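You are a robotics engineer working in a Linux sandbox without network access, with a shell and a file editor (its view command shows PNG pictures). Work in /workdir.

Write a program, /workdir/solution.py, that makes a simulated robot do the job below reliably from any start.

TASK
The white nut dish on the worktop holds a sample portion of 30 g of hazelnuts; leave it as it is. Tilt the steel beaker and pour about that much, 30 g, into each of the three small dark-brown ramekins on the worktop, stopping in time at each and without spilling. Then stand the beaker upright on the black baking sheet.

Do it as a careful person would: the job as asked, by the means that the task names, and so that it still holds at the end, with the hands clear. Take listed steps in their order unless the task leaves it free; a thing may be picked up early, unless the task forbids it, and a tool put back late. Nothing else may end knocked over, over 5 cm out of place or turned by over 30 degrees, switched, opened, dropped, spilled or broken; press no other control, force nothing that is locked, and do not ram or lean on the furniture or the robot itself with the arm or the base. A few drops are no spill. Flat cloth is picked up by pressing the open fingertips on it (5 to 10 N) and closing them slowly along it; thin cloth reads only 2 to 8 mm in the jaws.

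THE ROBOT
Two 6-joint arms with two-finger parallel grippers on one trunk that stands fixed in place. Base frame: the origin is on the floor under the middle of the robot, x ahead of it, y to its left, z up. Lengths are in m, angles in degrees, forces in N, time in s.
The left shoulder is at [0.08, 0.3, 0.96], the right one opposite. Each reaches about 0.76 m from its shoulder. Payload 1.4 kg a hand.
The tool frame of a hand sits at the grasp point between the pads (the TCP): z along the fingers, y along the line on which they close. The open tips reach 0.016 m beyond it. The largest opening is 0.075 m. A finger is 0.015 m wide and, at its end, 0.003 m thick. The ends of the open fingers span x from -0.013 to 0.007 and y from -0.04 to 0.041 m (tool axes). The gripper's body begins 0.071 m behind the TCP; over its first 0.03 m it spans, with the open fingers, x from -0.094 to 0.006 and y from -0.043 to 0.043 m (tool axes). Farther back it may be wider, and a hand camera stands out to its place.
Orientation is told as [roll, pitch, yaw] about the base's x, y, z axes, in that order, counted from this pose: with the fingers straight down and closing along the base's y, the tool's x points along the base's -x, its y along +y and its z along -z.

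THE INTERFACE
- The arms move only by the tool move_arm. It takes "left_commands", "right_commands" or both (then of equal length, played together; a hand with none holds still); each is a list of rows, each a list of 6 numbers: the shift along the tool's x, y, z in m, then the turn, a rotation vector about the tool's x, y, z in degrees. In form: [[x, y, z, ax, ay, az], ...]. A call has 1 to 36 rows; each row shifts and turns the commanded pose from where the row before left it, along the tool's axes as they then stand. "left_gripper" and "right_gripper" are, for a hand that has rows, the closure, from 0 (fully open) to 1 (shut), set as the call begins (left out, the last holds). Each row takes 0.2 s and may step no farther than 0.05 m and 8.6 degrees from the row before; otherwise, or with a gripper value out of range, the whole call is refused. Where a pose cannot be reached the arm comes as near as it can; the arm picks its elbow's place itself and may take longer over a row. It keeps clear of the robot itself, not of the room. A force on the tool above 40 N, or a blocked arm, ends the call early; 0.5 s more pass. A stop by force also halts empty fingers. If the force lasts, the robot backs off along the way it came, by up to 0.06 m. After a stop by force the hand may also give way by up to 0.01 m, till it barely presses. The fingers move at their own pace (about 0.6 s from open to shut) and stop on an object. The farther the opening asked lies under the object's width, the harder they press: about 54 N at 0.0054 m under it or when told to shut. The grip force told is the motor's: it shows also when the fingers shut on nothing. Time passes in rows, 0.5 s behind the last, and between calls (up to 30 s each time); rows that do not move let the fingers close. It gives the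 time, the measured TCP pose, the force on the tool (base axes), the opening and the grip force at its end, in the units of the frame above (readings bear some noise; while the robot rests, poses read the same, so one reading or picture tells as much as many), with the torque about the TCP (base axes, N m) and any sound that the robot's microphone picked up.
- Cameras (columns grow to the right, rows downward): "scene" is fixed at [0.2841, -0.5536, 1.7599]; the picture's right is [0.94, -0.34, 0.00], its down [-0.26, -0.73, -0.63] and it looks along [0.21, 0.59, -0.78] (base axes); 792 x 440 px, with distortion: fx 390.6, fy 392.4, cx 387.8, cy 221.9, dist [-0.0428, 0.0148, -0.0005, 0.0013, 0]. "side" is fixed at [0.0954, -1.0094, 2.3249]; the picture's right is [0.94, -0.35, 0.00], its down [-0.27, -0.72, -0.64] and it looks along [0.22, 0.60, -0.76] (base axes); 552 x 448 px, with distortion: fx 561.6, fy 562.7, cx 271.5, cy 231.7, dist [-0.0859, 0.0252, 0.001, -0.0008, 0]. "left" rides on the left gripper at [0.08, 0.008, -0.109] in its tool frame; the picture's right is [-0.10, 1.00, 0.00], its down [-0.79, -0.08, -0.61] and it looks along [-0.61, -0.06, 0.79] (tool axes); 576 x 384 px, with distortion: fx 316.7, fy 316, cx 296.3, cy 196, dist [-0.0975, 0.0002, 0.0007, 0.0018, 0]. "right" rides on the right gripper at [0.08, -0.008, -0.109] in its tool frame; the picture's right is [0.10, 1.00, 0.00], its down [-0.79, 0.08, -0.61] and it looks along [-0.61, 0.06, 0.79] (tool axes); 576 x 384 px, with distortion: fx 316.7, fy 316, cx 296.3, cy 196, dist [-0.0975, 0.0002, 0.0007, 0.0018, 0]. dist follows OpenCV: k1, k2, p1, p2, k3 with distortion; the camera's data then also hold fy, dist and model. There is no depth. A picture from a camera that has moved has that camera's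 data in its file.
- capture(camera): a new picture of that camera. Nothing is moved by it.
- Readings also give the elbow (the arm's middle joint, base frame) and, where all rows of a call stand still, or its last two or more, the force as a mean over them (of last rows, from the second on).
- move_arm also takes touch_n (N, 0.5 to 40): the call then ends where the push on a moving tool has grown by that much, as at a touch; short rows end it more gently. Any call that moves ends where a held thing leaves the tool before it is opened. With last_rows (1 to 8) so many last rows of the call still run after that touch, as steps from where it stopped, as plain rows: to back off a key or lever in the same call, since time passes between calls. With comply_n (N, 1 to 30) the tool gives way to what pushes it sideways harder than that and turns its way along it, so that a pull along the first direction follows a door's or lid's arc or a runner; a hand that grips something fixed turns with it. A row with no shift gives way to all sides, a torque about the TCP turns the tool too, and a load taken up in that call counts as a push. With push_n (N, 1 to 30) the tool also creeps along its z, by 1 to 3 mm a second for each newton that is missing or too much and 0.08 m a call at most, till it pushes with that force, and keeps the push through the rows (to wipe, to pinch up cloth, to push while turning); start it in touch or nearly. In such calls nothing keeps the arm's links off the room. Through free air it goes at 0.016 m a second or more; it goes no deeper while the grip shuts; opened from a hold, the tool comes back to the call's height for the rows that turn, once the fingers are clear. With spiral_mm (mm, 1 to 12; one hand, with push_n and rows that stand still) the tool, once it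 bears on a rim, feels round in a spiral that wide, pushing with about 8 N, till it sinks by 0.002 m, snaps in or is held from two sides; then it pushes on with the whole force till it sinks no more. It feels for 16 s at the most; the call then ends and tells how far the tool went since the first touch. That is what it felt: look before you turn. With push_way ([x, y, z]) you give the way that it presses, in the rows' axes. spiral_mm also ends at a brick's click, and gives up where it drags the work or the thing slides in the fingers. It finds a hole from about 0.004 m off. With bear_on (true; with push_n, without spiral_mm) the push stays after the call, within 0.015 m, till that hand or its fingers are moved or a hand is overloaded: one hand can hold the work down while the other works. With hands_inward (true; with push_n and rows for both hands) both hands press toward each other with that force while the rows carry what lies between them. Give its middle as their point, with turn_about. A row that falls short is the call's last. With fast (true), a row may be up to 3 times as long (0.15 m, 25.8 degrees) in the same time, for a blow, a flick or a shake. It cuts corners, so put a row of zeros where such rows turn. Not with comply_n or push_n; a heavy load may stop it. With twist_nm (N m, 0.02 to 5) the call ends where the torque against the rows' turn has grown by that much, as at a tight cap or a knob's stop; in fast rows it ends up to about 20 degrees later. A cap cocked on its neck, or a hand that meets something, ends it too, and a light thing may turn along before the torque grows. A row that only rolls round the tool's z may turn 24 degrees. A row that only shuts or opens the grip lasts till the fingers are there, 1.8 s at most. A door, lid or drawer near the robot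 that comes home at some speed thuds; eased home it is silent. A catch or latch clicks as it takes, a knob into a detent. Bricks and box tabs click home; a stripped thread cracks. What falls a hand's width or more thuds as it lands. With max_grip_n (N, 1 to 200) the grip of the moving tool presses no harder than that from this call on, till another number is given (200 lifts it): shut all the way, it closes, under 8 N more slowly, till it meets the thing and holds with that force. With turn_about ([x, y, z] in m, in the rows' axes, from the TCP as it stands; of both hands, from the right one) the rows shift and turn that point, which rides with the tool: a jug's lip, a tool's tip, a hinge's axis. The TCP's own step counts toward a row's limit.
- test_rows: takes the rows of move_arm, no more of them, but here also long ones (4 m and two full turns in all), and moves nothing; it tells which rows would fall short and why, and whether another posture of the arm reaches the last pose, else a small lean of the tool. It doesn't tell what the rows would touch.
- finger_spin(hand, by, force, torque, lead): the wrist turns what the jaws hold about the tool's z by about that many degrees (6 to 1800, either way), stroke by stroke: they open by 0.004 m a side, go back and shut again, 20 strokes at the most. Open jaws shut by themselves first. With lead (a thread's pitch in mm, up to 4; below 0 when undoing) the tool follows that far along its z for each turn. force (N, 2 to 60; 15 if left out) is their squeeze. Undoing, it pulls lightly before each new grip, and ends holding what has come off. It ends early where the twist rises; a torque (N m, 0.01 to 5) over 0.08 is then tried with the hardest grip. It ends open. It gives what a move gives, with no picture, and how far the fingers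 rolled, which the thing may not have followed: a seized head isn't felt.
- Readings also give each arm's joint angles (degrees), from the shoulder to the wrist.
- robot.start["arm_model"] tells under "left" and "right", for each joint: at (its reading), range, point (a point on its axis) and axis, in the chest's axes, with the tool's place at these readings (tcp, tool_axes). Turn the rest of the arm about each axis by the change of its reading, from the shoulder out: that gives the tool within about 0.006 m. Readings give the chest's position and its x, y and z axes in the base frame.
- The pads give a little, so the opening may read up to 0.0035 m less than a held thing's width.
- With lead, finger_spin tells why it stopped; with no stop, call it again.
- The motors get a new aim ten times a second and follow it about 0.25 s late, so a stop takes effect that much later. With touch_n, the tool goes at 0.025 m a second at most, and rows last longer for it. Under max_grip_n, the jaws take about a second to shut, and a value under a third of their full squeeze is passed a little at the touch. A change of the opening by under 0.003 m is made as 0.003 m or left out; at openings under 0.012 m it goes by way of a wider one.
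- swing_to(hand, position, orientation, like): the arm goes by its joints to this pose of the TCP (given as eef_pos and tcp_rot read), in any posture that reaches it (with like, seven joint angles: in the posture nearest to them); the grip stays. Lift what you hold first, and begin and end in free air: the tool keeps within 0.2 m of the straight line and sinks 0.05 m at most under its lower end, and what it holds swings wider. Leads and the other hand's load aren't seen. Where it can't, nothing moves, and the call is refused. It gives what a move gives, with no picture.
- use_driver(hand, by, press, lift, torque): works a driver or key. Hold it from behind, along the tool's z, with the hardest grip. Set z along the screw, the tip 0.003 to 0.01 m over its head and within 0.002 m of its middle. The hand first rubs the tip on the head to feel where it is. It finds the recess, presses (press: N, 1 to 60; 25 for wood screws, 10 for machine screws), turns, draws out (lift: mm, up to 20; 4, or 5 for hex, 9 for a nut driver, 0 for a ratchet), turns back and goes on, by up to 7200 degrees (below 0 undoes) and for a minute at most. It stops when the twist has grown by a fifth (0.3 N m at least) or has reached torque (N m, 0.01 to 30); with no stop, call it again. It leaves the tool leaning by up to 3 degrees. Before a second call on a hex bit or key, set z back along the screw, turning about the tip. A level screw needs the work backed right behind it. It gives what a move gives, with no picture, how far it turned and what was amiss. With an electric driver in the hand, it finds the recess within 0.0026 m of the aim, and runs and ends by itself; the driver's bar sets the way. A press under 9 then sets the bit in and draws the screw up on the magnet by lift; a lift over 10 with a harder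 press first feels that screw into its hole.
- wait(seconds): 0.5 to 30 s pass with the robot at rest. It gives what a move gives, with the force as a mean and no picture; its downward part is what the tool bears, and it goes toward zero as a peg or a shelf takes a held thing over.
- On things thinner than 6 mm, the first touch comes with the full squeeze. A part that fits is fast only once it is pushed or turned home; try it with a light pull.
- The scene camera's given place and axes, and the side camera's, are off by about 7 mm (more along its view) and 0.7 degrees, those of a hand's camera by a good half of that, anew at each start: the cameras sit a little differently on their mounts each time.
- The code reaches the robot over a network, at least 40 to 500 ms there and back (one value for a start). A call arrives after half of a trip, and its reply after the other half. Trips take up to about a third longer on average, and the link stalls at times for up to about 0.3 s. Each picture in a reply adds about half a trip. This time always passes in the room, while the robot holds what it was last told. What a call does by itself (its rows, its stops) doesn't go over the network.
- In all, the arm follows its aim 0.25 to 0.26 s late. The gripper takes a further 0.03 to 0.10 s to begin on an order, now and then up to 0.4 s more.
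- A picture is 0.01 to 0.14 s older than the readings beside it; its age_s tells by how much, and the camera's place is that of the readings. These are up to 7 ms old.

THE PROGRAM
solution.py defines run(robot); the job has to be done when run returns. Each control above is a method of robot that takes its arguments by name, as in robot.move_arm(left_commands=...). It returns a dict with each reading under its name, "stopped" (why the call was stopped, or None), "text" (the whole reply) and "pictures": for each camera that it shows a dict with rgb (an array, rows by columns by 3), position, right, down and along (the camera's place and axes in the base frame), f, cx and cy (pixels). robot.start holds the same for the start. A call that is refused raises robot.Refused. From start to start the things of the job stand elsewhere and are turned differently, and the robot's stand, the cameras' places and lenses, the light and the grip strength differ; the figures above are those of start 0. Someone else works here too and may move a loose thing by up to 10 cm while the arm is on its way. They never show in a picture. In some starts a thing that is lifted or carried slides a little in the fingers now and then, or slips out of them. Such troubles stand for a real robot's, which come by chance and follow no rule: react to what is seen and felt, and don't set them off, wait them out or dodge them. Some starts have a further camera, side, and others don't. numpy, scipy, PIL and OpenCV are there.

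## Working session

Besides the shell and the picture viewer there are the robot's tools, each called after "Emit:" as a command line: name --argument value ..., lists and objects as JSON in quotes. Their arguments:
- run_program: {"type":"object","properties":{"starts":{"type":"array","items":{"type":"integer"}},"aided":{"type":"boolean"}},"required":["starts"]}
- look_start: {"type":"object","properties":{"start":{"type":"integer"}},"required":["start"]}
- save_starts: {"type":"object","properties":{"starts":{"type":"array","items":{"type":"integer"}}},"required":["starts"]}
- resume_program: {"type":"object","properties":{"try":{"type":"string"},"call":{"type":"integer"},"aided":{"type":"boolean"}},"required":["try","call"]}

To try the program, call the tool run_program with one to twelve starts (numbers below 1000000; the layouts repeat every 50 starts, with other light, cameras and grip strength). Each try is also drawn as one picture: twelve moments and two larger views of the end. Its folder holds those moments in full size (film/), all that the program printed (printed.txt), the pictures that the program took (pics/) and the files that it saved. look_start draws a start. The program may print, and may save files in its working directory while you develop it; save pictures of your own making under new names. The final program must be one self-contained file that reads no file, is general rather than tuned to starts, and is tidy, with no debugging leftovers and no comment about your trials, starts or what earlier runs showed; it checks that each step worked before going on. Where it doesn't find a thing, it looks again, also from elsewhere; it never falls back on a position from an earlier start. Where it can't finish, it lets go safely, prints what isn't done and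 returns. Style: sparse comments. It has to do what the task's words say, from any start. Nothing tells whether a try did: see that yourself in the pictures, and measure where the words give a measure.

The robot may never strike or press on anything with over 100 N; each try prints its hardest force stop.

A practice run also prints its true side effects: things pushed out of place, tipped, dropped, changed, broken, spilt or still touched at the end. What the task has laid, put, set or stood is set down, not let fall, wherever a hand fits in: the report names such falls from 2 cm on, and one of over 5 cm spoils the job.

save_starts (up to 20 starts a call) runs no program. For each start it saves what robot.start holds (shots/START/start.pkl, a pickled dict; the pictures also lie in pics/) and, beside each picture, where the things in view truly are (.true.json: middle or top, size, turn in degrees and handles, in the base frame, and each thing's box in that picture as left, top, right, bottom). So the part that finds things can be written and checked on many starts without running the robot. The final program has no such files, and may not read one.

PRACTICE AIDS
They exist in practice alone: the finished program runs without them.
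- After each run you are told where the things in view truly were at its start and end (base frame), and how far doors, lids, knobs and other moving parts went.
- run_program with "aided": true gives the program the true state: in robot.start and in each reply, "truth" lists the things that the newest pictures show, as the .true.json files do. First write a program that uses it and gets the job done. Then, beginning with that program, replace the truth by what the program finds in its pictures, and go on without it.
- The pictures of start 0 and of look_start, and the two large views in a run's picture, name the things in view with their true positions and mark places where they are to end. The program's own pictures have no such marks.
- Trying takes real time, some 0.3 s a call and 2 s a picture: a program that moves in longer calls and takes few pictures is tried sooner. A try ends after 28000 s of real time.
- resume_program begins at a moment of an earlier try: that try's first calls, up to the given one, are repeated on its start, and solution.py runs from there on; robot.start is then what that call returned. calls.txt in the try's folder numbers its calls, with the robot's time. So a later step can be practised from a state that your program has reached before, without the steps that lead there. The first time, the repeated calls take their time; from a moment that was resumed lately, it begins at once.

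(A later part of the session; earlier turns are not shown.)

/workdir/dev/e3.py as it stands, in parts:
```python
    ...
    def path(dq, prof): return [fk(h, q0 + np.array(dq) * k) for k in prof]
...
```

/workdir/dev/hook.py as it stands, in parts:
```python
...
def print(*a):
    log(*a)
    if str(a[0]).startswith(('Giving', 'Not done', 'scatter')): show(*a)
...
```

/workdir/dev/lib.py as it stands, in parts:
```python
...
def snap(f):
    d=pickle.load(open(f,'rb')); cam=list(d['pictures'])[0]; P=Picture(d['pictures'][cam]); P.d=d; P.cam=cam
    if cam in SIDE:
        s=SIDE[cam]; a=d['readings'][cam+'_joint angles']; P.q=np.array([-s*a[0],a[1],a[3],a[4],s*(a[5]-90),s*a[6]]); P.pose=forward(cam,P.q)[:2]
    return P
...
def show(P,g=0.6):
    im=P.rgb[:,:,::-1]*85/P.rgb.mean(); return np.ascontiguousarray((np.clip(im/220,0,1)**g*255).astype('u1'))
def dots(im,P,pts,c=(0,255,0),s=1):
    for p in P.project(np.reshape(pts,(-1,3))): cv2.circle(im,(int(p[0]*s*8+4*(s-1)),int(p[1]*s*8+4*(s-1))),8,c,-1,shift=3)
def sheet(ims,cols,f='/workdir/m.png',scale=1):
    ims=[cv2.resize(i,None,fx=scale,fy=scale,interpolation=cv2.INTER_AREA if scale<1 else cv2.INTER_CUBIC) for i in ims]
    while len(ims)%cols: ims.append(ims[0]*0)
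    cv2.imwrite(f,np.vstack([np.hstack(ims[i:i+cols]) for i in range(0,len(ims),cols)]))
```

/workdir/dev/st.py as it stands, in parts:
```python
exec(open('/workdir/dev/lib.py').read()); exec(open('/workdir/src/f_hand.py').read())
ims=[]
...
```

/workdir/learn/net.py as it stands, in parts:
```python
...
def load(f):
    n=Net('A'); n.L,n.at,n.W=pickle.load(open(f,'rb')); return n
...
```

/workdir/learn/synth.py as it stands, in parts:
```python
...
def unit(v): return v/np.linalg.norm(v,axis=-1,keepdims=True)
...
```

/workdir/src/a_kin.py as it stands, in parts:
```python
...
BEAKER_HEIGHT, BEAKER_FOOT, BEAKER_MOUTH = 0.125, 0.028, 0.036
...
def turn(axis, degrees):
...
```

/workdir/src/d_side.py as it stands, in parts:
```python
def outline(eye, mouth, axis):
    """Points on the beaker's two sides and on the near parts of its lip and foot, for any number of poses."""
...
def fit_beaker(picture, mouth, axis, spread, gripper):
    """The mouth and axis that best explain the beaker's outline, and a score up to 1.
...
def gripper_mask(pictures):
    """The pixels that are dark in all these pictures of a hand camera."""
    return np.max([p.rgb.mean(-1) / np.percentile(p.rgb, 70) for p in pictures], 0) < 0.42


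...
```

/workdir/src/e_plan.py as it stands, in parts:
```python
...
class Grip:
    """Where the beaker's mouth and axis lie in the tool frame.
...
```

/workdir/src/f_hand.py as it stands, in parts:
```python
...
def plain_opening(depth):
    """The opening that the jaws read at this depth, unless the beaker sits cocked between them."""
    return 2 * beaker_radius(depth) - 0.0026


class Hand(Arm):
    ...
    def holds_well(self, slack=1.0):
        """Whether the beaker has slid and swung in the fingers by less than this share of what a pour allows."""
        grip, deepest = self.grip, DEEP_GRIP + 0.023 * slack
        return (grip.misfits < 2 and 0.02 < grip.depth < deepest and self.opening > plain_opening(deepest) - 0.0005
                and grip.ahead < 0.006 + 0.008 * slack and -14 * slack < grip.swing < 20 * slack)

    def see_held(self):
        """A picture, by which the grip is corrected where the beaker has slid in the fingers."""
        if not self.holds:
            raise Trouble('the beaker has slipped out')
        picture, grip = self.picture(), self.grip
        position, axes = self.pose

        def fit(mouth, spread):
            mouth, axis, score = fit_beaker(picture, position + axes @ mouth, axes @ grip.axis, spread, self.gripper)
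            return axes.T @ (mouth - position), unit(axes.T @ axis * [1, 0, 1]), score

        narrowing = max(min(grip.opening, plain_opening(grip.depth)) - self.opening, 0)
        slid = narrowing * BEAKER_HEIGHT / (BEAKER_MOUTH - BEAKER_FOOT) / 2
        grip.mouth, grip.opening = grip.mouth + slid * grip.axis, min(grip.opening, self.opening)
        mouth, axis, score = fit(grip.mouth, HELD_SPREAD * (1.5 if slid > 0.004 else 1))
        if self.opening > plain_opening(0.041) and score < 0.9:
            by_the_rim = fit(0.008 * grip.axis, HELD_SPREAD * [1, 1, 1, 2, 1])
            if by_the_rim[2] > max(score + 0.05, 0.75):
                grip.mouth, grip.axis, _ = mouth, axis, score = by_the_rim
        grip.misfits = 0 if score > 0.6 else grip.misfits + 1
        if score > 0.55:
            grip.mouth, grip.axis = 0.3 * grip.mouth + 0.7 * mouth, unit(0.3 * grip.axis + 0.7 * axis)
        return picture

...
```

```bash
cd /workdir; cat src/e_plan.py src/d_far.py; cat dev/lib.py; cat dev/w1.py dev/hook.py
```

```text
# Planning.

STANDOFF = 0.069
DEEP_STRETCH, FIRM_STRETCH, RIM_STRETCH, MOST_STRETCH = -0.3, 0.35, 0.7, 1.5
DEEP_GRIP = 0.053
ENOUGH_ROOM, AMPLE_ROOM = 0.006, 0.015
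LIP_ABOVE_RIM, LIP_BEFORE_MIDDLE, LIP_BEYOND_MIDDLE, STROKE = 0.029, 0.029, 0.002, 0.022
LOOKING_TILT, ABOVE_RAMEKIN = 69.0, 0.24
BESIDE_HAND, UNDER_LIP = (0.6, -0.22), (0.63, -0.02)  # where a hand camera is to see a thing, in focal lengths


class Grip:
    """Where the beaker's mouth and axis lie in the tool frame.

    With more stretch the hand is higher, from 0 on also flatter, and reaches farther."""

    def __init__(self, stretch):
        self.stretch, self.pitch = stretch, 20 - 22 * max(stretch, 0)
        self.first_depth = np.interp(stretch, (DEEP_STRETCH, 0, FIRM_STRETCH, RIM_STRETCH), (DEEP_GRIP, 0.041, 0.031, 0.013))
        self.opening, self.misfits = 2 * BEAKER_MOUTH, 0
        axes = hand_axes(0, self.pitch)
        self.axis = axes.T @ UP
        ahead = np.interp(stretch, (DEEP_STRETCH, -0.1, 0.5, 1), (-0.001, 0.004, 0.005, 0.01))
        self.mouth = axes.T @ [ahead, 0, self.first_depth]

    @property
    def depth(self):
        return self.mouth @ self.axis

    @property
    def ahead(self):
        """How far the beaker's axis lies from the grasp point toward the fingertips."""
        return self.mouth @ np.cross([0, 1, 0], self.axis)

    @property
    def swing(self):
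        return np.degrees(np.arcsin(-self.axis[2])) - self.pitch

    @property
    def lost_tilt(self):
        """How much less the beaker tilts in a pour for having swung."""
        return 0.25 * self.swing

    @property
    def overhang(self):
        """How far the lip stands out over the slanted edge of the lower finger, which would catch nuts."""
        x, _, z = self.mouth + 0.015 * np.cross([0, 1, 0], -self.axis)
        return 0.63 * z - x - 0.018

    def upright(self, mouth, heading):
        """The tool's pose with the beaker upright, as far as the camera stays clear of the worktop."""
        least_swing = (self.depth - min(self.first_depth + 0.0095, DEEP_GRIP)) / 0.0019
        axes = hand_axes(heading, min(self.pitch + max(self.swing, least_swing), 34))
        return mouth - BEAKER_HEIGHT * UP - axes @ (self.mouth - BEAKER_HEIGHT * self.axis), axes

    def axes_for(self, hand, heading, pitch, tilt):
        g, p = np.radians([self.pitch, pitch])
        roll = np.arccos((np.cos(np.radians(tilt)) - np.sin(g) * np.sin(p)) / (np.cos(g) * np.cos(p)))
        return hand_axes(heading, pitch, -SIDE[hand] * np.degrees(roll))


def standing_posture(hand, grip, mouth, heading, up=0.0, back=0.0):
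    position, axes = grip.upright(mouth, heading)
    return inverse(hand, position - back * axes[:, 2] + (up + back * max(axes[2, 2], 0)) * UP, axes)


def looking_postures(hand, grip, target, pitches, away, spot=BESIDE_HAND):
    """Postures within reach that roll the hand so that its camera looks down past the fingers; and the last one tried."""
    eye, camera = camera_mount(hand)
    sight = eye + away * unit(np.array([-SIDE[hand] * spot[0], spot[1], 1]) @ camera)
    heading, postures = bearing(hand, target), []
    for pitch in pitches:
        axes = grip.axes_for(hand, heading, pitch, LOOKING_TILT) if grip else hand_axes(heading, pitch, -SIDE[hand] * 90)
        postures.append(inverse(hand, target - axes @ sight, axes))
    return [q for q in postures if joint_room(q) > 0], postures[-1]


def looking_posture(hand, grip, target, away, spot=BESIDE_HAND):
    reached, flattest = looking_postures(hand, grip, target, range(28, 2, -2), away, spot)
    return reached[0] if reached else flattest


def ramekin_viewpoint(hand, grip, rim):
    """A look into the ramekin with the beaker's lip above it, where a late nut would still fall in."""
    return looking_posture(hand, grip, rim, ABOVE_RAMEKIN, UNDER_LIP)


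def beaker_viewpoint(hand, mouth):
    """The steepest look at the beaker that is within reach; a flatter one is taken from farther off."""
    for pitch, away in ((16, 0.22), (12, 0.26), (8, 0.32), (4, 0.36)):
        reached, posture = looking_postures(hand, None, mouth, [pitch], away)
        if reached:
            break
    return posture


def pouring_posture(hand, grip, rim, stance, tilt, ahead=0.0):
    slant, pitch = stance
    axes = grip.axes_for(hand, bearing(hand, rim) + SIDE[hand] * slant, pitch, tilt)
    axis = axes @ grip.axis
    way = unit(axis * [1, 1, 0])
    lip = rim + LIP_ABOVE_RIM * UP + (ahead - LIP_BEFORE_MIDDLE) * way + LIP_BEYOND_MIDDLE * SIDE[hand] * np.cross(UP, way)
    return inverse(hand, lip + BEAKER_MOUTH * unit(UP - axis[2] * axis) - axes @ grip.mouth, axes)


def clear_of(hand, grip, posture, rims):
    """This posture, raised where the foot of the tilted beaker would come down on a ramekin."""
    position, axes, _ = forward(hand, posture)
    foot = position + axes @ (grip.mouth - BEAKER_HEIGHT * grip.axis)
    beside = distance(foot, rims).min() - RAMEKIN_RADIUS - BEAKER_FOOT
    lacking = min(rims[:, 2].max() + BEAKER_FOOT + 0.014 - foot[2], 1.5 * (0.032 - beside))
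    return inverse(hand, position + lacking * UP, axes) if lacking > 0 else posture


def pouring_stance(hand, grip, rim, tilt):
    """The hand's slant and pitch, as steep as the joints allow around this tilt; and the room left to them."""
    def room(stance):
        return joint_room([pouring_posture(hand, grip, rim, stance, tilt + more, ahead)
                           for more, ahead in ((-20, 0), (8, 0), (8, STROKE))])

    best = max(itertools.product(range(-5, 51, 5), range(2, 24, 3)),
               key=lambda stance: min(room(stance), 3) - 0.02 * abs(stance[0] - 15) + 0.2 * stance[1])
    return best, room(best)


def can_fill(hand, rim):
    grip = Grip(DEEP_STRETCH)
    seen, _ = looking_postures(hand, grip, rim, [18], ABOVE_RAMEKIN, UNDER_LIP)
    return bool(seen) and pouring_stance(hand, grip, rim, 96)[1] > 0


def approach(hand, grip, mouth, ramekins, sheet=None):
    """The heading on which the camera, which hangs low behind the fingers, has most room; and that room.

    The room is negative where the camera would touch something or the hand would fall short."""
    def room(heading):
        position, axes = grip.upright(mouth, heading)
        way = position - np.outer([0, 0.04, 0.08], axes[:, 2])
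        low = way + axes @ [0.084, 0, -0.117] - (0.018 + mouth[2] - BEAKER_HEIGHT) * UP
        beside = distance(low[:, None], ramekins).min(1) - RAMEKIN_RADIUS
        rooms = [np.maximum(0.6 * (beside - 0.02), low[:, 2] - RAMEKIN_HEIGHT)]
        if sheet:
            rooms.append(np.maximum(0.6 * (sheet.gap(low) - 0.02), low[:, 2] - SHEET_HEIGHT))
        short = max(shortfall(hand, point, axes) for point in (way[0] + 0.01 * UP, way[-1]))
        return 2 * min(np.min(rooms), 0) - short if short else min(np.min(rooms), 0.025)

    straight = bearing(hand, mouth)
    best = max(straight + np.arange(-40, 41, 8), key=lambda heading: room(heading) - 1e-4 * abs(heading - straight))
    return best, room(best)


def choose_grip(hand, mouth, ramekins, sheet, least=DEEP_STRETCH):
    """The deepest grip that reaches the beaker, its heading and its room."""
    options = []
    for stretch in np.arange(least, MOST_STRETCH, 0.05):
        options.append((Grip(stretch), *approach(hand, Grip(stretch), mouth, ramekins, sheet)))
        if options[-1][2] > ENOUGH_ROOM:
            break
    return max(options, key=lambda option: option[2] - 0.002 * option[0].stretch)


def reaching_grip(hand, mouth, heading, stretch, most=MOST_STRETCH):
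    """The grip of this stretch, or of as much more as it takes to reach the beaker."""
    while stretch < most and 0 < shortfall(hand, *Grip(stretch).upright(mouth, heading)) < 1:
        stretch += 0.05
    return Grip(min(stretch, most))


def free_room(spots, ramekins, sheet):
    """The room around the foot of a beaker that stands at these places."""
    beside = distance(spots[:, None], ramekins).min(1) - RAMEKIN_RADIUS - 0.004
    return np.minimum(beside, sheet.gap(spots)) - BEAKER_FOOT


def nearer_spot(mouth, heading, ramekins, sheet):
    """A place nearer to the hand that the beaker can be drawn to just above the worktop."""
    def way(aside):
        return mouth - np.outer([0.03, 0.05, 0.075], turn(2, heading + aside)[:, 0])

    return way(max(range(-45, 46, 15), key=lambda a: min(free_room(way(a), ramekins, sheet).min(), 0.03) - 1e-4 * abs(a)))[-1]


def relay_spot(giver, grip, taker, height, ramekins, sheet):
    """A free place between the ramekins and the sheet where one hand can stand the beaker and one can take it."""
    nearest = min(ramekins[:, 0].min(), sheet.middle[0])
    spots = grid(np.arange(nearest, 0.72, 0.015), np.arange(-0.3, 0.2, 0.015), height).reshape(-1, 3)
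    own = free_room(spots, ramekins, sheet)
    reach = np.maximum(distance(spots, arm_base(giver)), distance(spots, arm_base(taker)))
    between = (spots[:, 1] < ramekins[:, 1].min() + 0.02) & (spots[:, 1] > sheet.middle[1] - 0.1)
    worth = np.where(between & (own > 0.015), 0.5 * np.minimum(own, 0.05) - 0.25 * np.maximum(reach - 0.66, 0), -1)
    best, most = None, -0.015
    for k in np.argsort(-worth):
        if worth[k] <= most:
            break
        heading, room = approach(giver, grip, spots[k], ramekins, sheet)
        room = min(worth[k], room, approach(taker, Grip(DEEP_STRETCH), spots[k], ramekins, sheet)[1])
        if room > most:
            best, most = (spots[k], heading), room
    return best


def sheet_spot(hand, grip, sheet, height, ramekins):
    """The place nearest the sheet's middle at which the hand can stand the beaker, and its heading."""
    inward = unit(arm_base(hand)[:2] - sheet.middle)
    for nearer in np.arange(0, 0.07, 0.01):
        spot = at_height(sheet.middle + nearer * inward, height)
        heading, room = approach(hand, grip, spot, ramekins, sheet)
        if room > 0 and sheet.gap(spot) < -0.05:
            return spot, heading
    return None


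class Sheet:
    def __init__(self, middle, yaw):
        self.middle, self.yaw = np.array(middle[:2], float), yaw

    def gap(self, points):
        """How far points lie outside the sheet's outline; negative inside."""
        over = np.abs((np.asarray(points)[..., :2] - self.middle) @ turn(2, self.yaw)[:2, :2]) - np.array(SHEET_SIZE) / 2
        return np.linalg.norm(np.maximum(over, 0), axis=-1) + np.minimum(over.max(-1), 0)


def find_sheet(picture, place, span):
    """The black rectangle that fits best within a span of the place: its score (up to 1), and the sheet."""
    _, dark, red = np.moveaxis(tones(picture, place), -1, 0)
    black = np.clip((dark - 0.6) / 0.6, 0, 1) * np.clip(2 - np.abs(red) / 0.2, 0, 1)
    offsets = np.arange(-span - 0.18, span + 0.18, 0.005)
    cells = grid(place[0] + offsets, place[1] + offsets, place[2] + SHEET_HEIGHT / 2)
    layer = np.nan_to_num(picture.sample(cells, black) - 0.5)
    away = np.linalg.norm(cells[..., :2] - place[:2], axis=-1)
    around, yaws, scores = grid(*[np.arange(-36, 37) * 0.005] * 2, 0), np.arange(0, 180, 5), []
    for yaw in yaws:
        gap = Sheet((0, 0), yaw).gap(around)
        inside, outside = gap < -0.003, (gap > 0.003) & (gap < 0.03)
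        scores.append(cv2.filter2D(layer, -1, inside / inside.sum() - outside / outside.sum()))
    scores = np.where((away < span) & (cells[..., 0] > NEAREST), scores, -1)
    k, i, j = np.unravel_index((scores - 0.04 * away / span).argmax(), scores.shape)
    return scores[k, i, j], Sheet(cells[i, j], yaws[k])


def body_score(picture, mouth):
    """From -1 to 1: whether a smooth body with two straight sides stands under this mouth."""
    ray = unit(mouth - picture.eye)
    depths, shares = np.linspace(0.025, 0.115, 31)[:, None, None], np.linspace(-1.5, 1.5, 46)[:, None]
    across = unit(np.cross(ray, UP)) * shares * beaker_radius(depths)
    shade = np.log(picture.sample(mouth - depths * UP + across).mean(-1) + 12)
    shade = shade[np.isfinite(shade).all(1)]
    if len(shade) < 16:
        return 0.5
    sides = np.abs(np.median(shade[:, 2:] - shade[:, :-2], 0))
    bands = np.abs((shade[14:, 15:31] - shade[12:-2, 15:31]).mean(1)).max()
    return np.tanh(np.sqrt(sides[3:11].max() * sides[-11:-3].max()) / 0.08) - np.tanh(bands / 0.25)


def round_things(picture):
    """Lists of (score, place) for what may be a ramekin and for what may be the beaker's mouth."""
    layers = tones(picture, WORK_AREA)
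    xs, ys = WORK_AREA[0] + np.arange(-0.3, 0.33, 0.003), WORK_AREA[1] + np.arange(-0.55, 0.5, 0.003)
    found = []
    for height, radii, darkness, redness in ((RAMEKIN_HEIGHT, (0.041, 0.044, 0.047), (1.3, 2.3), (0.27, 0.65)),
                                             (BEAKER_HEIGHT, (0.031, 0.034), (1.5, 3.0), (0.0, 0.8))):
        cells = grid(xs, ys, TOP + height)
        seen = picture.sample(cells, layers)
        _, dark, red = np.moveaxis(cv2.blur(np.nan_to_num(seen), (13, 13)), -1, 0)
        scores = np.max([disc_scores(seen[..., 0], radius / 0.003) for radius in radii], 0)
        scores -= 0.3 * np.abs(dark - np.clip(dark, *darkness)) + 1.2 * np.abs(red - np.clip(red, *redness))
        found.append([])
        for _ in range(6):
            best = np.unravel_index(scores.argmax(), scores.shape)
            found[-1].append((scores[best], cells[best]))
            scores[np.linalg.norm(cells - cells[best], axis=-1) < 0.07] = -1
    return found[0], [(score + 0.3 * (body_score(picture, place) - 0.5), place) for score, place in found[1]]


def merge(candidates, least, most):
    """The best-supported places among (score, place, weight) from several cameras."""
    left, found = sorted(candidates, key=lambda c: -c[0]), []
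    while left:
        near = [c for c in left if distance(c[1], left[0][1]) < 0.065]
        left = [c for c in left if distance(c[1], near[0][1]) >= 0.065]
        score = near[0][0] + sum(max(c[0] - 0.35, 0) for c in near[1:])
        if score > least:
            found.append((score, np.average([c[1][:2] for c in near], 0, [c[2] * max(c[0], 0.1) ** 4 for c in near])))
    return [place for _, place in sorted(found, key=lambda f: -f[0])[:most]]


def survey(pictures):
    """Where these pictures show the ramekins, the beaker and the sheet; None for what they do not show."""
    bowls, mouths, sheets = [], [], []
    for picture in pictures:
        weight = np.linalg.norm(picture.eye - WORK_AREA) ** -2
        ramekins, beakers = round_things(picture)
        score, mouth = max(beakers, key=lambda c: c[0])
        if score > 0.78:
            way = unit(mouth - picture.eye)
            ramekins = [c for c in ramekins if np.linalg.norm(np.cross(c[1] - mouth, way)) > 0.025]
        bowls += [(*c, weight) for c in ramekins]
        mouths += [(*c, weight) for c in beakers]
        sheets.append(find_sheet(picture, WORK_AREA, 0.55))
    ramekins = merge(bowls, 0.48, 5)
    beakers = [b for b in merge(mouths, 0.66, 3) if all(distance(b, r) > 0.06 for r in ramekins[:3])]
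    score, sheet = max(sheets, key=lambda s: s[0])
    return ramekins, beakers[0] if beakers else None, sheet if score > 0.54 else None
import pickle,glob,sys,re
for _f in ['a_kin','b_arm','c_pic','d_disc','d_far','d_side','d_heap','e_plan','f_zz_weights']: exec(open(f'/workdir/src/{_f}.py').read())
np.set_printoptions(precision=4,suppress=True,linewidth=170)
def snap(f):
    d=pickle.load(open(f,'rb')); cam=list(d['pictures'])[0]; P=Picture(d['pictures'][cam]); P.d=d; P.cam=cam
    if cam in SIDE:
        s=SIDE[cam]; a=d['readings'][cam+'_joint angles']; P.q=np.array([-s*a[0],a[1],a[3],a[4],s*(a[5]-90),s*a[6]]); P.pose=forward(cam,P.q)[:2]
    return P
def one(run,pat): return snap(glob.glob(f'{run}/snap*{pat}.pkl')[0])
def show(P,g=0.6):
    im=P.rgb[:,:,::-1]*85/P.rgb.mean(); return np.ascontiguousarray((np.clip(im/220,0,1)**g*255).astype('u1'))
def dots(im,P,pts,c=(0,255,0),s=1):
    for p in P.project(np.reshape(pts,(-1,3))): cv2.circle(im,(int(p[0]*s*8+4*(s-1)),int(p[1]*s*8+4*(s-1))),8,c,-1,shift=3)
def sheet(ims,cols,f='/workdir/m.png',scale=1):
    ims=[cv2.resize(i,None,fx=scale,fy=scale,interpolation=cv2.INTER_AREA if scale<1 else cv2.INTER_CUBIC) for i in ims]
    while len(ims)%cols: ims.append(ims[0]*0)
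    cv2.imwrite(f,np.vstack([np.hstack(ims[i:i+cols]) for i in range(0,len(ims),cols)]))


real_run = run
BEFORE = AFTER = None
MAXCALLS = 420
def run(robot):
    spy = Spy(robot); state = {}; short = []
    def wrap(cls, name, before=None, after=None):
        f = getattr(cls, name)
        def g(self, *a, **k):
            if before: before(self, *a, **k)
            r = f(self, *a, **k)
            if after: after(self, r, *a, **k)
            return r
        setattr(cls, name, g)
    def tag(t, extra=None): spy.tag, spy.extra = t, extra
    def mm(v): return str((1000 * np.asarray(v)).round().astype(int).tolist()).replace(' ', '')
    def at(): return 'c%d' % spy.calls
    def gr(h): return 'o%.1f d%.0f a%.0f sw%.0f oh%.0f' % (1000 * h.opening, 1000 * h.grip.depth, 1000 * h.grip.ahead, h.grip.swing, 1000 * h.grip.overhang) if h.grip else 'none'
    def cap(j):
        if spy.calls > MAXCALLS: raise Hopeless('dev cap')
    def ramekin_tag(h, p, arrived=False): tag('%d_%s' % (state['k'], 't%s' % state['tilt'] if arrived else 'first'), p)
    def filled(j, r, h, k): log('fill', k, h.hand[0], at(), ' '.join(state['seq']), gr(h), state.get('stance')); short.append('%d:%.0f' % (k, j.grams[k]))
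    wrap(Job, '__init__', after=lambda j, r, *a: state.update(job=j, k=9, seq=[]))
    wrap(Job, 'step', cap)
    wrap(Job, 'look_around', lambda j, **k: tag('far'), lambda j, r, **k: log('far', at(), mm(j.ramekins), mm(j.beaker), mm(j.sheet.middle)))
    wrap(Hand, 'see_beaker', lambda h, p: tag('beaker', np.r_[p[:2], TOP + BEAKER_HEIGHT + h.rise]))
    wrap(Hand, 'see_standing', lambda h, m, *a, **k: tag('standing', m))
    wrap(Hand, 'see_sheet', lambda h, p: tag('sheet', np.r_[p[:2], TOP + h.rise]))
    wrap(Hand, 'see_held', lambda h: setattr(spy, 'grip', (h.grip.mouth.copy(), h.grip.axis.copy())))
    wrap(Hand, 'grasp', after=lambda h, r, m, hd, g: (log('grasp', h.hand, at(), mm(m), mm(r - m), 'stretch %.2f rise %.3f' % (h.grip.stretch, h.rise), gr(h)), short.append(h.hand[0].upper())))
    wrap(Hand, 'lift', lambda h, *a: tag('lift'), lambda h, r, *a: log('lift', at(), 'load %.2f' % h.load, gr(h)))
    wrap(Hand, 'put', lambda h, m, hd, **k: (tag('put'), state.update(g=gr(h))), lambda h, r, m, hd, **k: log('put', h.hand, at(), mm(m), mm(r - m), state['g']))
    wrap(Hand, 'see_ramekin', ramekin_tag)
    wrap(Hand, 'shake', lambda h, rim, st, tilt, *a, **k: state.update(tilt='%g' % round(tilt, 1), stance=st))
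    wrap(Hand, 'portion', after=lambda h, r, rim: state['seq'].append('%s:%.0f' % (state.get('tilt', ''), r) if state.get('tilt') != state.get('shown') else '%.0f' % r) or state.update(shown=state.get('tilt')))
    wrap(Job, 'fill', lambda j, h, k: state.update(k=k, seq=[], tilt=''), filled)
    if BEFORE: BEFORE(spy)
    real_run(spy)
    show(' '.join(short), at(), 't%.0f' % spy.last['clock'], 'real %.0f' % (time.time() - spy.t0))
    if AFTER: AFTER(spy, state['job'])


import time, pickle
np.set_printoptions(precision=4, suppress=True, linewidth=170)
show = print
def log(*a):
    with open('log.txt', 'a') as f: show(*a, file=f)
def print(*a):
    log(*a)
    if str(a[0]).startswith(('Giving', 'Not done', 'scatter')): show(*a)
class Spy:
    """dev wrapper: logs calls and saves pictures"""
    def __init__(s, robot):
        s._r = robot; s.start = robot.start; s.Refused = robot.Refused; s.n = 0; s.last = robot.start; s.tag = ''; s.truth = robot.start.get('truth'); s.t0 = time.time(); s.calls = 0; s.extra = None
    def __getattr__(s, k):
        f = getattr(s._r, k)
        def g(**a):
            t = time.time(); r = f(**a); s.calls += 1
            if r.get('truth'): s.truth = r['truth']
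            if k == 'capture':
                s.n += 1
                pickle.dump(dict(r, readings={k: v for k, v in s.last.items() if k not in ('pictures', 'text', 'arm_model', 'truth')}, extra=s.extra, call=s.calls, grip=s.__dict__.get('grip')), open('snap_%03d_%s_%s.pkl' % (s.n, a['camera'], s.tag), 'wb'))
            elif 'clock' in r:
                s.last = r
                odd = [l[:110] for l in r['text'].split('\n') if l and not l.startswith(('left joints allow', 'right joints allow', 'left_', 'right_', 'chest', 'clock', 'truth', 'stops so far'))]
                if (odd and s.calls > 2 and not s.tag.startswith(('grab', 'count'))) or r['stopped']: print('   !!', s.calls, (r['stopped'] or ' / '.join(odd))[:120])
            return r
        return g
def things(robot, name):
    return [t for t in robot.truth if t['name'] == name]
def note(robot, arm, tag):
    print('%-10s call %d t %.0f real %.0f' % (tag, robot.calls, robot.last['clock'], time.time() - robot.t0), 'dq', (arm.measured - arm.q).round(1), 'miss', (1000 * arm.miss()).round(1), 'load %.3f open %.4f' % (arm.load, arm.opening))
```

```bash
cd /workdir; cat > dev/rim1.py <<'EOF'
exec(open('/workdir/dev/lib.py').read())
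cases,ok=pickle.load(open('dev/rimcases.pkl','rb'))
print(len(cases),len(ok))
for c in cases: 
    P=snap(c[0]); print(c, '%.1f'%(1000*P.d['readings'][P.cam+'_opening']), P.d['grip'])
print(ok[:5])
EOF
python dev/rim1.py; tail -3 learn/c.log
```

```text
21 162
('/workdir/runs/029_start22/snap_084_right_lift.pkl', 67.5, 53) 69.7 (array([-0.0513,  0.    , -0.0145]), array([-0.9404, -0.    , -0.3402]))
('/workdir/runs/029_start9/snap_005_right_lift.pkl', 63.4, 53) 65.9 (array([-0.0519,  0.    , -0.0131]), array([-0.9385,  0.    , -0.3453]))
('/workdir/runs/030_start4/snap_005_right_lift.pkl', 66.1, 57) 66.1 (array([-0.0544, -0.    , -0.0164]), array([-0.9379,  0.    , -0.3469]))
('/workdir/runs/031_start54/snap_063_right_lift.pkl', 61.6, 52) 65.1 (array([-0.0504, -0.    , -0.0127]), array([-0.9404, -0.    , -0.3401]))
('/workdir/runs/033_start104/snap_051_right_lift.pkl', 62.1, 56) 64.8 (array([-0.0546, -0.    , -0.0142]), array([-0.9357,  0.    , -0.3528]))
('/workdir/runs/033_start106/snap_126_right_lift.pkl', 62.6, 51) 66.1 (array([-0.0493,  0.    , -0.0122]), array([-0.942 ,  0.    , -0.3357]))
('/workdir/runs/033_start3/snap_026_right_lift.pkl', 62.6, 54) 65.5 (array([-0.0521, -0.    , -0.0142]), array([-0.9391,  0.    , -0.3436]))
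('/workdir/runs/034_start104/snap_046_right_lift.pkl', 63.7, 52) 65.9 (array([-0.0485,  0.    , -0.0182]), array([-0.9383, -0.    , -0.3457]))
('/workdir/runs/034_start106/snap_051_right_lift.pkl', 62.7, 51) 66.0 (array([-0.0478, -0.    , -0.0178]), array([-0.9418,  0.    , -0.3363]))
('/workdir/runs/034_start121/snap_005_right_lift.pkl', 67.5, 37) 67.5 (array([-0.0372,  0.    , -0.0037]), array([-0.9755, -0.    , -0.2198]))
('/workdir/runs/034_start121/snap_012_left_lift.pkl', 65.5, 54) 66.1 (array([-0.0509, -0.    , -0.0192]), array([-0.9391, -0.    , -0.3436]))
('/workdir/runs/034_start129/snap_040_left_lift.pkl', 62.6, 51) 64.8 (array([-0.0481,  0.    , -0.0178]), array([-0.9385, -0.    , -0.3453]))
('/workdir/runs/034_start129/snap_047_left_lift.pkl', 62.9, 36) 65.7 (array([-0.0361,  0.    , -0.0057]), array([-0.9588, -0.    , -0.284 ]))
('/workdir/runs/034_start129/snap_054_left_lift.pkl', 62.9, 39) 62.9 (array([-0.0386,  0.    , -0.0091]), array([-0.9455,  0.    , -0.3255]))
('/workdir/runs/034_start129/snap_117_right_lift.pkl', 63.5, 52) 65.7 (array([-0.0487, -0.    , -0.0184]), array([-0.9403, -0.    , -0.3404]))
('/workdir/runs/034_start86/snap_005_right_lift.pkl', 62.6, 52) 65.3 (array([-0.0482, -0.    , -0.0185]), array([-0.9415, -0.    , -0.337 ]))
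('/workdir/runs/034_start86/snap_044_left_lift.pkl', 61.9, 52) 65.6 (array([-0.0491,  0.    , -0.0186]), array([-0.9397, -0.    , -0.342 ]))
('/workdir/runs/035_start117/snap_030_right_lift.pkl', 61.9, 51) 65.3 (array([-0.0473,  0.    , -0.0191]), array([-0.9402,  0.    , -0.3405]))
('/workdir/runs/035_start117/snap_056_right_lift.pkl', 62.3, 54) 65.2 (array([-0.0503, -0.    , -0.0195]), array([-0.9397, -0.    , -0.342 ]))
('/workdir/runs/035_start39/snap_034_left_lift.pkl', 67.3, 54) 69.5 (array([-0.05,  0.  , -0.02]), array([-0.9373,  0.    , -0.3486]))
('/workdir/runs/035_start69/snap_005_right_lift.pkl', 63.3, 54) 66.0 (array([-0.0513, -0.    , -0.0183]), array([-0.9397,  0.    , -0.342 ]))
[('/workdir/runs/029_start1/snap_005_right_lift.pkl', 68.5, 51, 0.0, 73.00000000000007), ('/workdir/runs/029_start1/snap_037_left_lift.pkl', 66.7, 54, 0.09999999999999432, 77.00000000000007), ('/workdir/runs/029_start1/snap_054_right_lift.pkl', 67.6, 55, 0.0, 83.00000000000007), ('/workdir/runs/029_start22/snap_005_right_lift.pkl', 66.4, 50, 0.0, 79.00000000000007), ('/workdir/runs/029_start22/snap_029_left_lift.pkl', 67.8, 51, 0.0, 75.00000000000007)]
35000 2094 synth 25-39: bias -0.02 sd 2.97 | <8: 0.81
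40000 2392 synth 25-39: bias -0.10 sd 2.79 | <8: 0.74
45000 2650 synth 25-39: bias -0.21 sd 2.75 | <8: 0.65
```

```bash
cd /workdir; cat > dev/rim2.py <<'EOF'
exec(open('/workdir/dev/lib.py').read())
import os,time
HELD_SPREAD = np.array([0.005, 0.002, 0.007, 0.09, 0.035])
cases,ok=pickle.load(open('dev/rimcases.pkl','rb'))
def mask(f,cam):
    d=os.path.dirname(f); n=int(os.path.basename(f)[5:8])
    fs=[x for x in sorted(glob.glob(d+'/snap_*_%s_*.pkl'%cam)) if int(os.path.basename(x)[5:8])<n]
    b=[x for x in fs if x.endswith('beaker.pkl')][-1:]; s=[x for x in fs if x.endswith('standing.pkl')][-2:]
    return gripper_mask([snap(x) for x in b+s])
def draw(im,P,m,a,c):
    for p in outline(P.eye,m,a): dots(im,P,p,c)
ims=[]
for c in cases:
    P=snap(c[0]); M=mask(c[0],P.cam); pos,ax=P.pose; m0,a0=P.d['grip']
    def fit(m,a,sp):
        m,a,s=fit_beaker(P,pos+ax@m,ax@a,sp,M); return ax.T@(m-pos),unit(ax.T@a*[1,0,1]),s
    def desc(r):
        m,a,s=r; return 'd%3.0f a%3.0f sw%3.0f s%.2f'%(1000*m@a,1000*m@np.cross([0,1,0],a),np.degrees(np.arcsin(-a[2]))-20,s)
    t=time.time()
    rs=[fit(m0,a0,HELD_SPREAD)]
    for d in (0.008,-0.008):
        for sw in (0,-18,18):
            a=turn(1,-sw)@a0
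            rs.append(fit(d*a,a,HELD_SPREAD*[1,1,1,1.3,1]))
    print(c[0][14:],c[1],'%.1f'%(1000*P.d['readings'][P.cam+'_opening']),' | '.join(map(desc,rs)))
    b=max(rs,key=lambda r:r[2]); im=show(P); draw(im,P,pos+ax@b[0],ax@b[1],(0,255,0)); cv2.putText(im,desc(b),(5,20),0,0.7,(0,0,255),2); ims.append(im)
sheet(ims,5,scale=0.6)
EOF
python dev/rim2.py
```

```text
029_start22/snap_084_right_lift.pkl 67.5 69.7 d 43 a -1 sw -6 s0.75 | d 15 a  4 sw -3 s0.88 | d 12 a  3 sw-10 s0.81 | d 19 a -2 sw 14 s0.79 | d 12 a  3 sw -9 s0.81 | d  8 a -1 sw-16 s0.74 | d  5 a  1 sw 14 s0.62
029_start9/snap_005_right_lift.pkl 63.4 65.9 d 39 a -5 sw -6 s0.67 | d  9 a  2 sw -5 s0.79 | d  9 a  2 sw -6 s0.79 | d 11 a  1 sw  1 s0.77 | d  9 a  2 sw -6 s0.79 | d  5 a -3 sw -8 s0.70 | d  2 a  3 sw  2 s0.63
030_start4/snap_005_right_lift.pkl 66.1 66.1 d 60 a  2 sw -5 s0.81 | d 14 a -2 sw -8 s0.52 | d 14 a -2 sw-22 s0.59 | d 12 a  9 sw 16 s0.61 | d -2 a  1 sw -7 s0.46 | d  2 a  0 sw-22 s0.55 | d  9 a 10 sw 12 s0.60
031_start54/snap_063_right_lift.pkl 61.6 65.1 d 50 a -3 sw -3 s0.59 | d 20 a 13 sw-16 s0.88 | d 15 a  9 sw-25 s0.83 | d 17 a  6 sw  1 s0.77 | d 11 a  0 sw -8 s0.78 | d 12 a  5 sw-20 s0.80 | d -2 a  7 sw  6 s0.65
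033_start104/snap_051_right_lift.pkl 62.1 64.8 d 53 a -3 sw -2 s0.73 | d 25 a  4 sw  5 s0.91 | d 10 a -5 sw-18 s0.70 | d 25 a  4 sw  5 s0.91 | d 19 a -3 sw  2 s0.72 | d 10 a -5 sw-19 s0.70 | d -4 a  4 sw 13 s0.57
033_start106/snap_126_right_lift.pkl 62.6 66.1 d 43 a  4 sw  3 s0.67 | d  3 a -1 sw  5 s0.81 | d  6 a -9 sw-17 s0.70 | d  3 a -1 sw  5 s0.81 | d  3 a -1 sw  5 s0.81 | d-11 a -3 sw-17 s0.68 | d  4 a -2 sw  6 s0.81
033_start3/snap_026_right_lift.pkl 62.6 65.5 d 45 a -4 sw -3 s0.73 | d 13 a -2 sw -1 s0.85 | d 13 a -1 sw -2 s0.85 | d 19 a -6 sw 12 s0.78 | d 13 a -2 sw -1 s0.85 | d  1 a -4 sw-19 s0.68 | d -1 a -3 sw 14 s0.57
034_start104/snap_046_right_lift.pkl 63.7 65.9 d 44 a -5 sw  3 s0.62 | d  2 a  6 sw  2 s0.78 | d  6 a -1 sw-15 s0.68 | d  2 a  5 sw  5 s0.78 | d  2 a  7 sw  2 s0.78 | d-14 a-10 sw-10 s0.65 | d  2 a  6 sw  3 s0.78
034_start106/snap_051_right_lift.pkl 62.7 66.0 d 35 a -8 sw  2 s0.75 | d  9 a -2 sw  3 s0.83 | d  5 a  3 sw-13 s0.75 | d  9 a -2 sw  3 s0.83 | d  9 a -2 sw  3 s0.82 | d -5 a -3 sw-18 s0.69 | d 10 a -3 sw  5 s0.83
034_start121/snap_005_right_lift.pkl 67.5 67.5 d 31 a -2 sw -8 s0.90 | d 31 a -2 sw -9 s0.89 | d 14 a-17 sw-11 s0.71 | d 28 a -7 sw  0 s0.74 | d  7 a  4 sw -8 s0.65 | d  2 a-14 sw-16 s0.60 | d  7 a  4 sw -7 s0.65
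034_start121/snap_012_left_lift.pkl 65.5 66.1 d 49 a -4 sw -5 s0.62 | d 11 a -2 sw  1 s0.65 | d  2 a-12 sw -5 s0.77 | d 15 a -4 sw  9 s0.70 | d  5 a -4 sw -6 s0.62 | d  1 a-11 sw -6 s0.76 | d 13 a -9 sw  9 s0.55
034_start129/snap_040_left_lift.pkl 62.6 64.8 d 36 a -4 sw -7 s0.80 | d 17 a  0 sw -6 s0.88 | d 17 a  1 sw -7 s0.88 | d 23 a -0 sw  9 s0.74 | d 17 a  0 sw -7 s0.88 | d 12 a -1 sw-16 s0.79 | d  7 a -2 sw 14 s0.61
034_start129/snap_047_left_lift.pkl 62.9 65.7 d 41 a -4 sw -3 s0.59 | d 10 a  4 sw-15 s0.62 | d 10 a  4 sw-21 s0.64 | d  0 a -0 sw 15 s0.55 | d-12 a 16 sw-20 s0.75 | d-12 a 17 sw-21 s0.75 | d -5 a  2 sw  6 s0.59
034_start129/snap_054_left_lift.pkl 62.9 62.9 d 43 a  4 sw -7 s0.86 | d  4 a 13 sw -5 s0.75 | d 26 a-11 sw-10 s0.73 | d  7 a -1 sw 14 s0.68 | d -4 a  5 sw -8 s0.68 | d -8 a 13 sw-28 s0.63 | d  7 a -1 sw 14 s0.68
034_start129/snap_117_right_lift.pkl 63.5 65.7 d 55 a -4 sw  0 s0.68 | d  7 a -1 sw  1 s0.83 | d  3 a -5 sw -7 s0.72 | d 12 a  2 sw  6 s0.77 | d  7 a -1 sw  1 s0.82 | d  2 a -5 sw -7 s0.73 | d 13 a -3 sw 10 s0.78
034_start86/snap_005_right_lift.pkl 62.6 65.3 d 52 a -7 sw-13 s0.64 | d 17 a  3 sw-15 s0.90 | d 17 a  3 sw-16 s0.91 | d 18 a -0 sw  1 s0.81 | d 17 a  2 sw-15 s0.90 | d 13 a -2 sw-17 s0.82 | d  0 a  4 sw  4 s0.58
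034_start86/snap_044_left_lift.pkl 61.9 65.6 d 39 a -5 sw -0 s0.79 | d 16 a  1 sw -0 s0.88 | d 13 a  1 sw-10 s0.79 | d 16 a  0 sw  0 s0.88 | d 16 a  1 sw -0 s0.88 | d  9 a  0 sw-15 s0.76 | d 16 a -0 sw  2 s0.87
035_start117/snap_030_right_lift.pkl 61.9 65.3 d 40 a  1 sw -7 s0.78 | d 17 a  6 sw -6 s0.88 | d  7 a -9 sw-12 s0.73 | d 17 a  4 sw -1 s0.87 | d 17 a  5 sw -5 s0.88 | d  4 a -8 sw-12 s0.73 | d 19 a  1 sw  6 s0.79
035_start117/snap_056_right_lift.pkl 62.3 65.2 d 45 a -0 sw -0 s0.71 | d 17 a -8 sw  3 s0.84 | d  8 a -6 sw-17 s0.75 | d 23 a  2 sw  3 s0.77 | d  5 a -4 sw -1 s0.66 | d  8 a -6 sw-18 s0.75 | d -3 a -5 sw 11 s0.55
035_start39/snap_034_left_lift.pkl 67.3 69.5 d 47 a-11 sw -5 s0.81 | d 14 a -3 sw -5 s0.90 | d 14 a -3 sw -5 s0.90 | d 17 a -4 sw  4 s0.75 | d 14 a -3 sw -5 s0.90 | d 14 a -3 sw -5 s0.90 | d  4 a -2 sw 12 s0.52
035_start69/snap_005_right_lift.pkl 63.3 66.0 d 57 a-10 sw -3 s0.45 | d-10 a-15 sw  6 s0.64 | d  4 a-16 sw-10 s0.51 | d 14 a 10 sw 17 s0.58 | d-13 a-13 sw  4 s0.66 | d -6 a-12 sw -5 s0.61 | d -6 a 10 sw 17 s0.66
```

View /workdir/m.png

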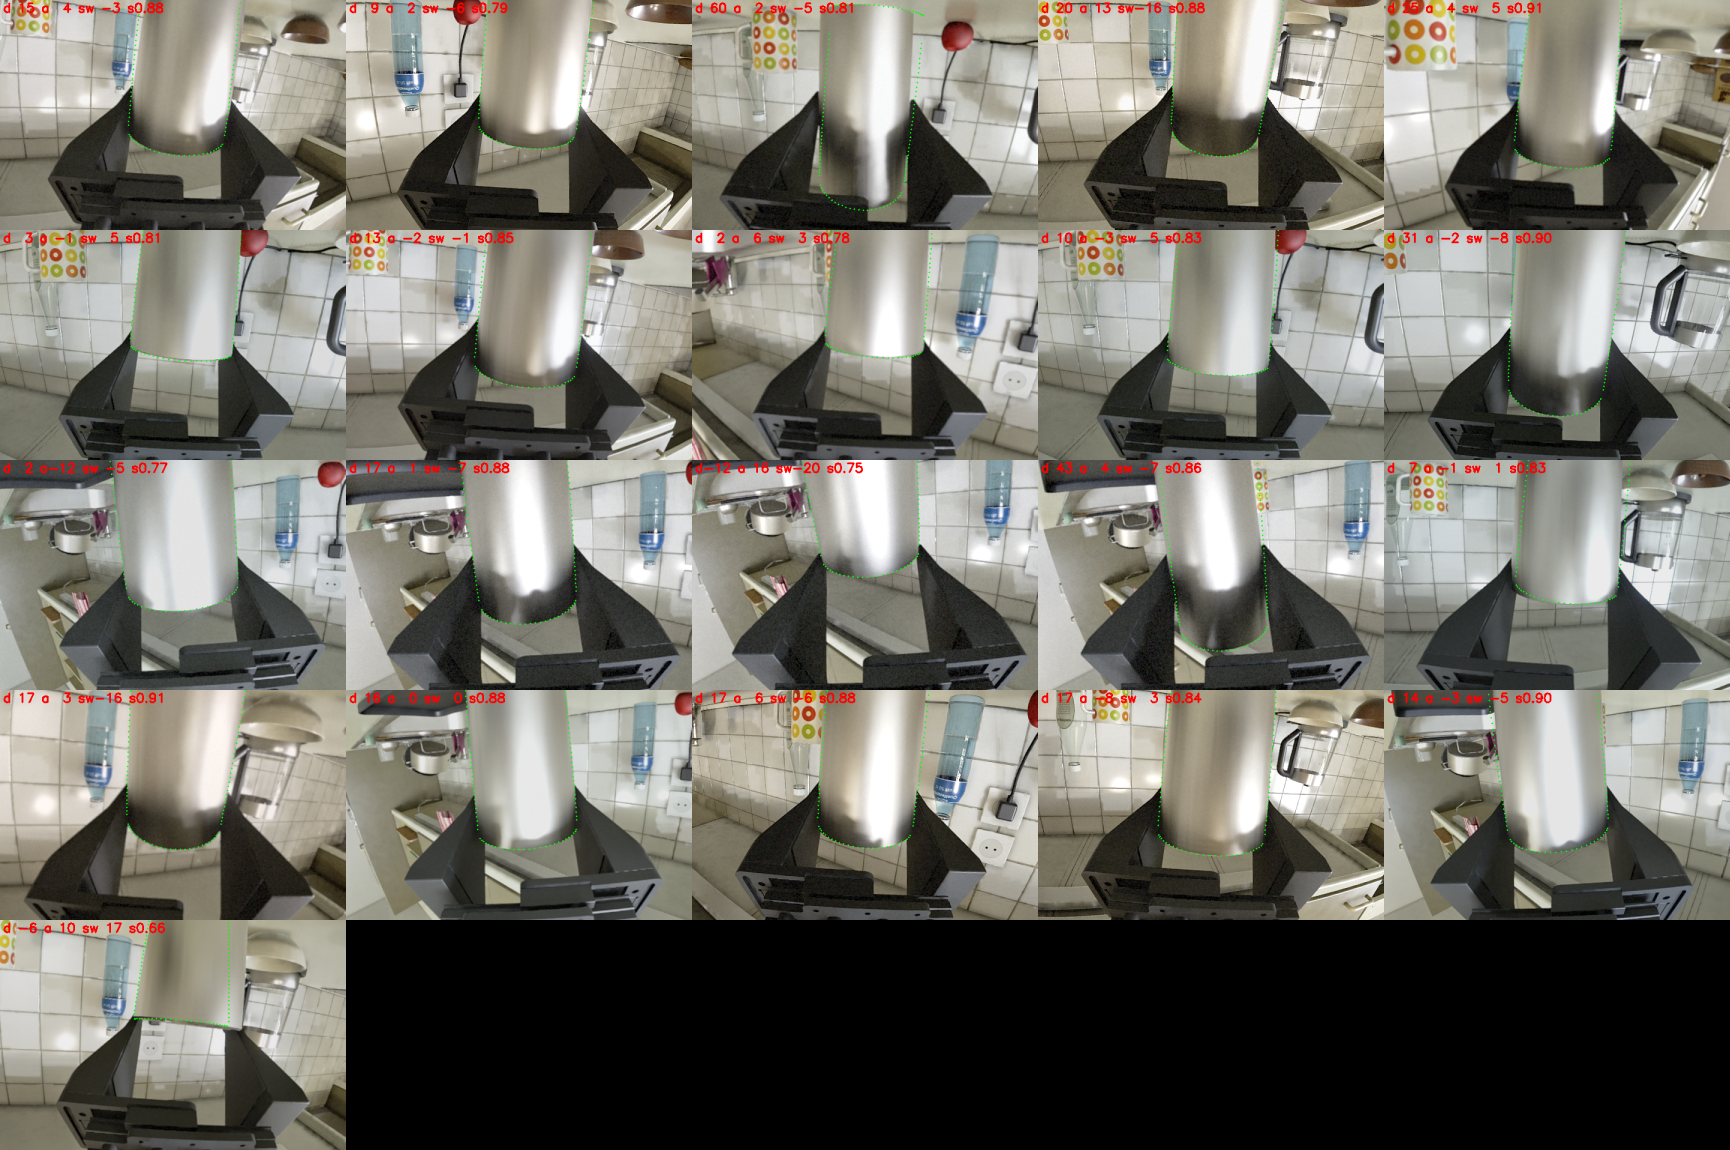

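```bash
cd /workdir; cp -r src old/src_035; python - <<'EOF'
s=open('src/f_hand.py').read()
old=s[s.index("        def fit(mouth, spread):"):s.index("        grip.misfits = 0 if")]
new='''        def fit(mouth, axis, spread):
            mouth, axis, score = fit_beaker(picture, position + axes @ mouth, axes @ axis, spread, self.gripper)
            return axes.T @ (mouth - position), unit(axes.T @ axis * [1, 0, 1]), score

        widening = self.opening - grip.opening
        narrowing = max(min(grip.opening, plain_opening(grip.depth)) - self.opening, 0)
        slid = narrowing * BEAKER_HEIGHT / (BEAKER_MOUTH - BEAKER_FOOT) / 2
        grip.mouth, grip.opening = grip.mouth + slid * grip.axis, min(grip.opening, self.opening)
        mouth, axis, score = fit(grip.mouth, grip.axis, HELD_SPREAD * (1.5 if slid > 0.004 else 1))
        if widening > 0.0012 or self.opening > plain_opening(0.041) and score < 0.9:
            leans = turn(1, (0, -15, 15) if widening > 0.0004 else (0,)) @ grip.axis
            by_the_rim = max((fit(0.008 * lean, lean, HELD_SPREAD * [1, 1, 1, 1.6, 1]) for lean in leans), key=lambda f: f[2])
            if by_the_rim[2] > max(score + 0.05, 0.75) or widening > 0.0012 and by_the_rim[2] > score:
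                grip.mouth, grip.axis, _ = mouth, axis, score = by_the_rim
'''
s=s.replace(old,new); open('src/f_hand.py','w').write(s)
EOF
cat > dev/rim3.py <<'EOF'
exec(open('/workdir/dev/lib.py').read()); exec(open('/workdir/src/f_hand.py').read())
import os,time
cases,ok=pickle.load(open('dev/rimcases.pkl','rb'))
def mask(f,cam):
    d=os.path.dirname(f); n=int(os.path.basename(f)[5:8])
    fs=[x for x in sorted(glob.glob(d+'/snap_*_%s_*.pkl'%cam)) if int(os.path.basename(x)[5:8])<n]
    b=[x for x in fs if x.endswith('beaker.pkl')][-1:]; s=[x for x in fs if x.endswith('standing.pkl')][-2:]
    return gripper_mask([snap(x) for x in b+s])
for k,L in enumerate((cases,ok[::2])):
  for c in L:
    P=snap(c[0]); h=Hand.__new__(Hand); h.hand=P.cam; h.gripper=mask(c[0],P.cam); h.measured=P.q; h.opening=P.d['readings'][P.cam+'_opening']; h.picture=lambda:P
    g=h.grip=Grip(-0.3); g.mouth,g.axis=P.d['grip']; g.opening=c[1]/1000; h.see_held()
    if k==0 or not h.holds_well(): print(k,c[0][14:],c[1],'%.1f'%(1000*h.opening),'d%.0f a%.0f sw%.0f'%(1000*g.depth,1000*g.ahead,g.swing),h.holds_well())
EOF
time python dev/rim3.py; tail -2 learn/c.log
```

```text
0 029_start22/snap_084_right_lift.pkl 67.5 69.7 d15 a4 sw-3 False
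0 029_start9/snap_005_right_lift.pkl 63.4 65.9 d9 a2 sw-6 False
0 030_start4/snap_005_right_lift.pkl 66.1 66.1 d59 a2 sw-4 True
0 031_start54/snap_063_right_lift.pkl 61.6 65.1 d20 a12 sw-20 False
0 033_start104/snap_051_right_lift.pkl 62.1 64.8 d25 a5 sw5 True
0 033_start106/snap_126_right_lift.pkl 62.6 66.1 d3 a-1 sw5 False
0 033_start3/snap_026_right_lift.pkl 62.6 65.5 d13 a-1 sw-1 False
0 034_start104/snap_046_right_lift.pkl 63.7 65.9 d2 a6 sw3 False
0 034_start106/snap_051_right_lift.pkl 62.7 66.0 d9 a-2 sw3 False
0 034_start121/snap_005_right_lift.pkl 67.5 67.5 d33 a0 sw-8 True
0 034_start121/snap_012_left_lift.pkl 65.5 66.1 d2 a-12 sw-4 False
0 034_start129/snap_040_left_lift.pkl 62.6 64.8 d17 a0 sw-7 False
0 034_start129/snap_047_left_lift.pkl 62.9 65.7 d10 a4 sw-21 False
0 034_start129/snap_054_left_lift.pkl 62.9 62.9 d42 a4 sw-5 True
0 034_start129/snap_117_right_lift.pkl 63.5 65.7 d7 a-2 sw1 False
0 034_start86/snap_005_right_lift.pkl 62.6 65.3 d17 a3 sw-16 False
0 034_start86/snap_044_left_lift.pkl 61.9 65.6 d16 a1 sw0 False
0 035_start117/snap_030_right_lift.pkl 61.9 65.3 d17 a6 sw-6 False
0 035_start117/snap_056_right_lift.pkl 62.3 65.2 d19 a-4 sw2 False
0 035_start39/snap_034_left_lift.pkl 67.3 69.5 d14 a-3 sw-5 False
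0 035_start69/snap_005_right_lift.pkl 63.3 66.0 d1 a-17 sw6 False
50000 2918 synth 25-39: bias -0.25 sd 2.75 | <8: 0.68
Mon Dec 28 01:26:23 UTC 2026
real	1m50.419s
user	1m36.581s
sys	0m15.815s
```

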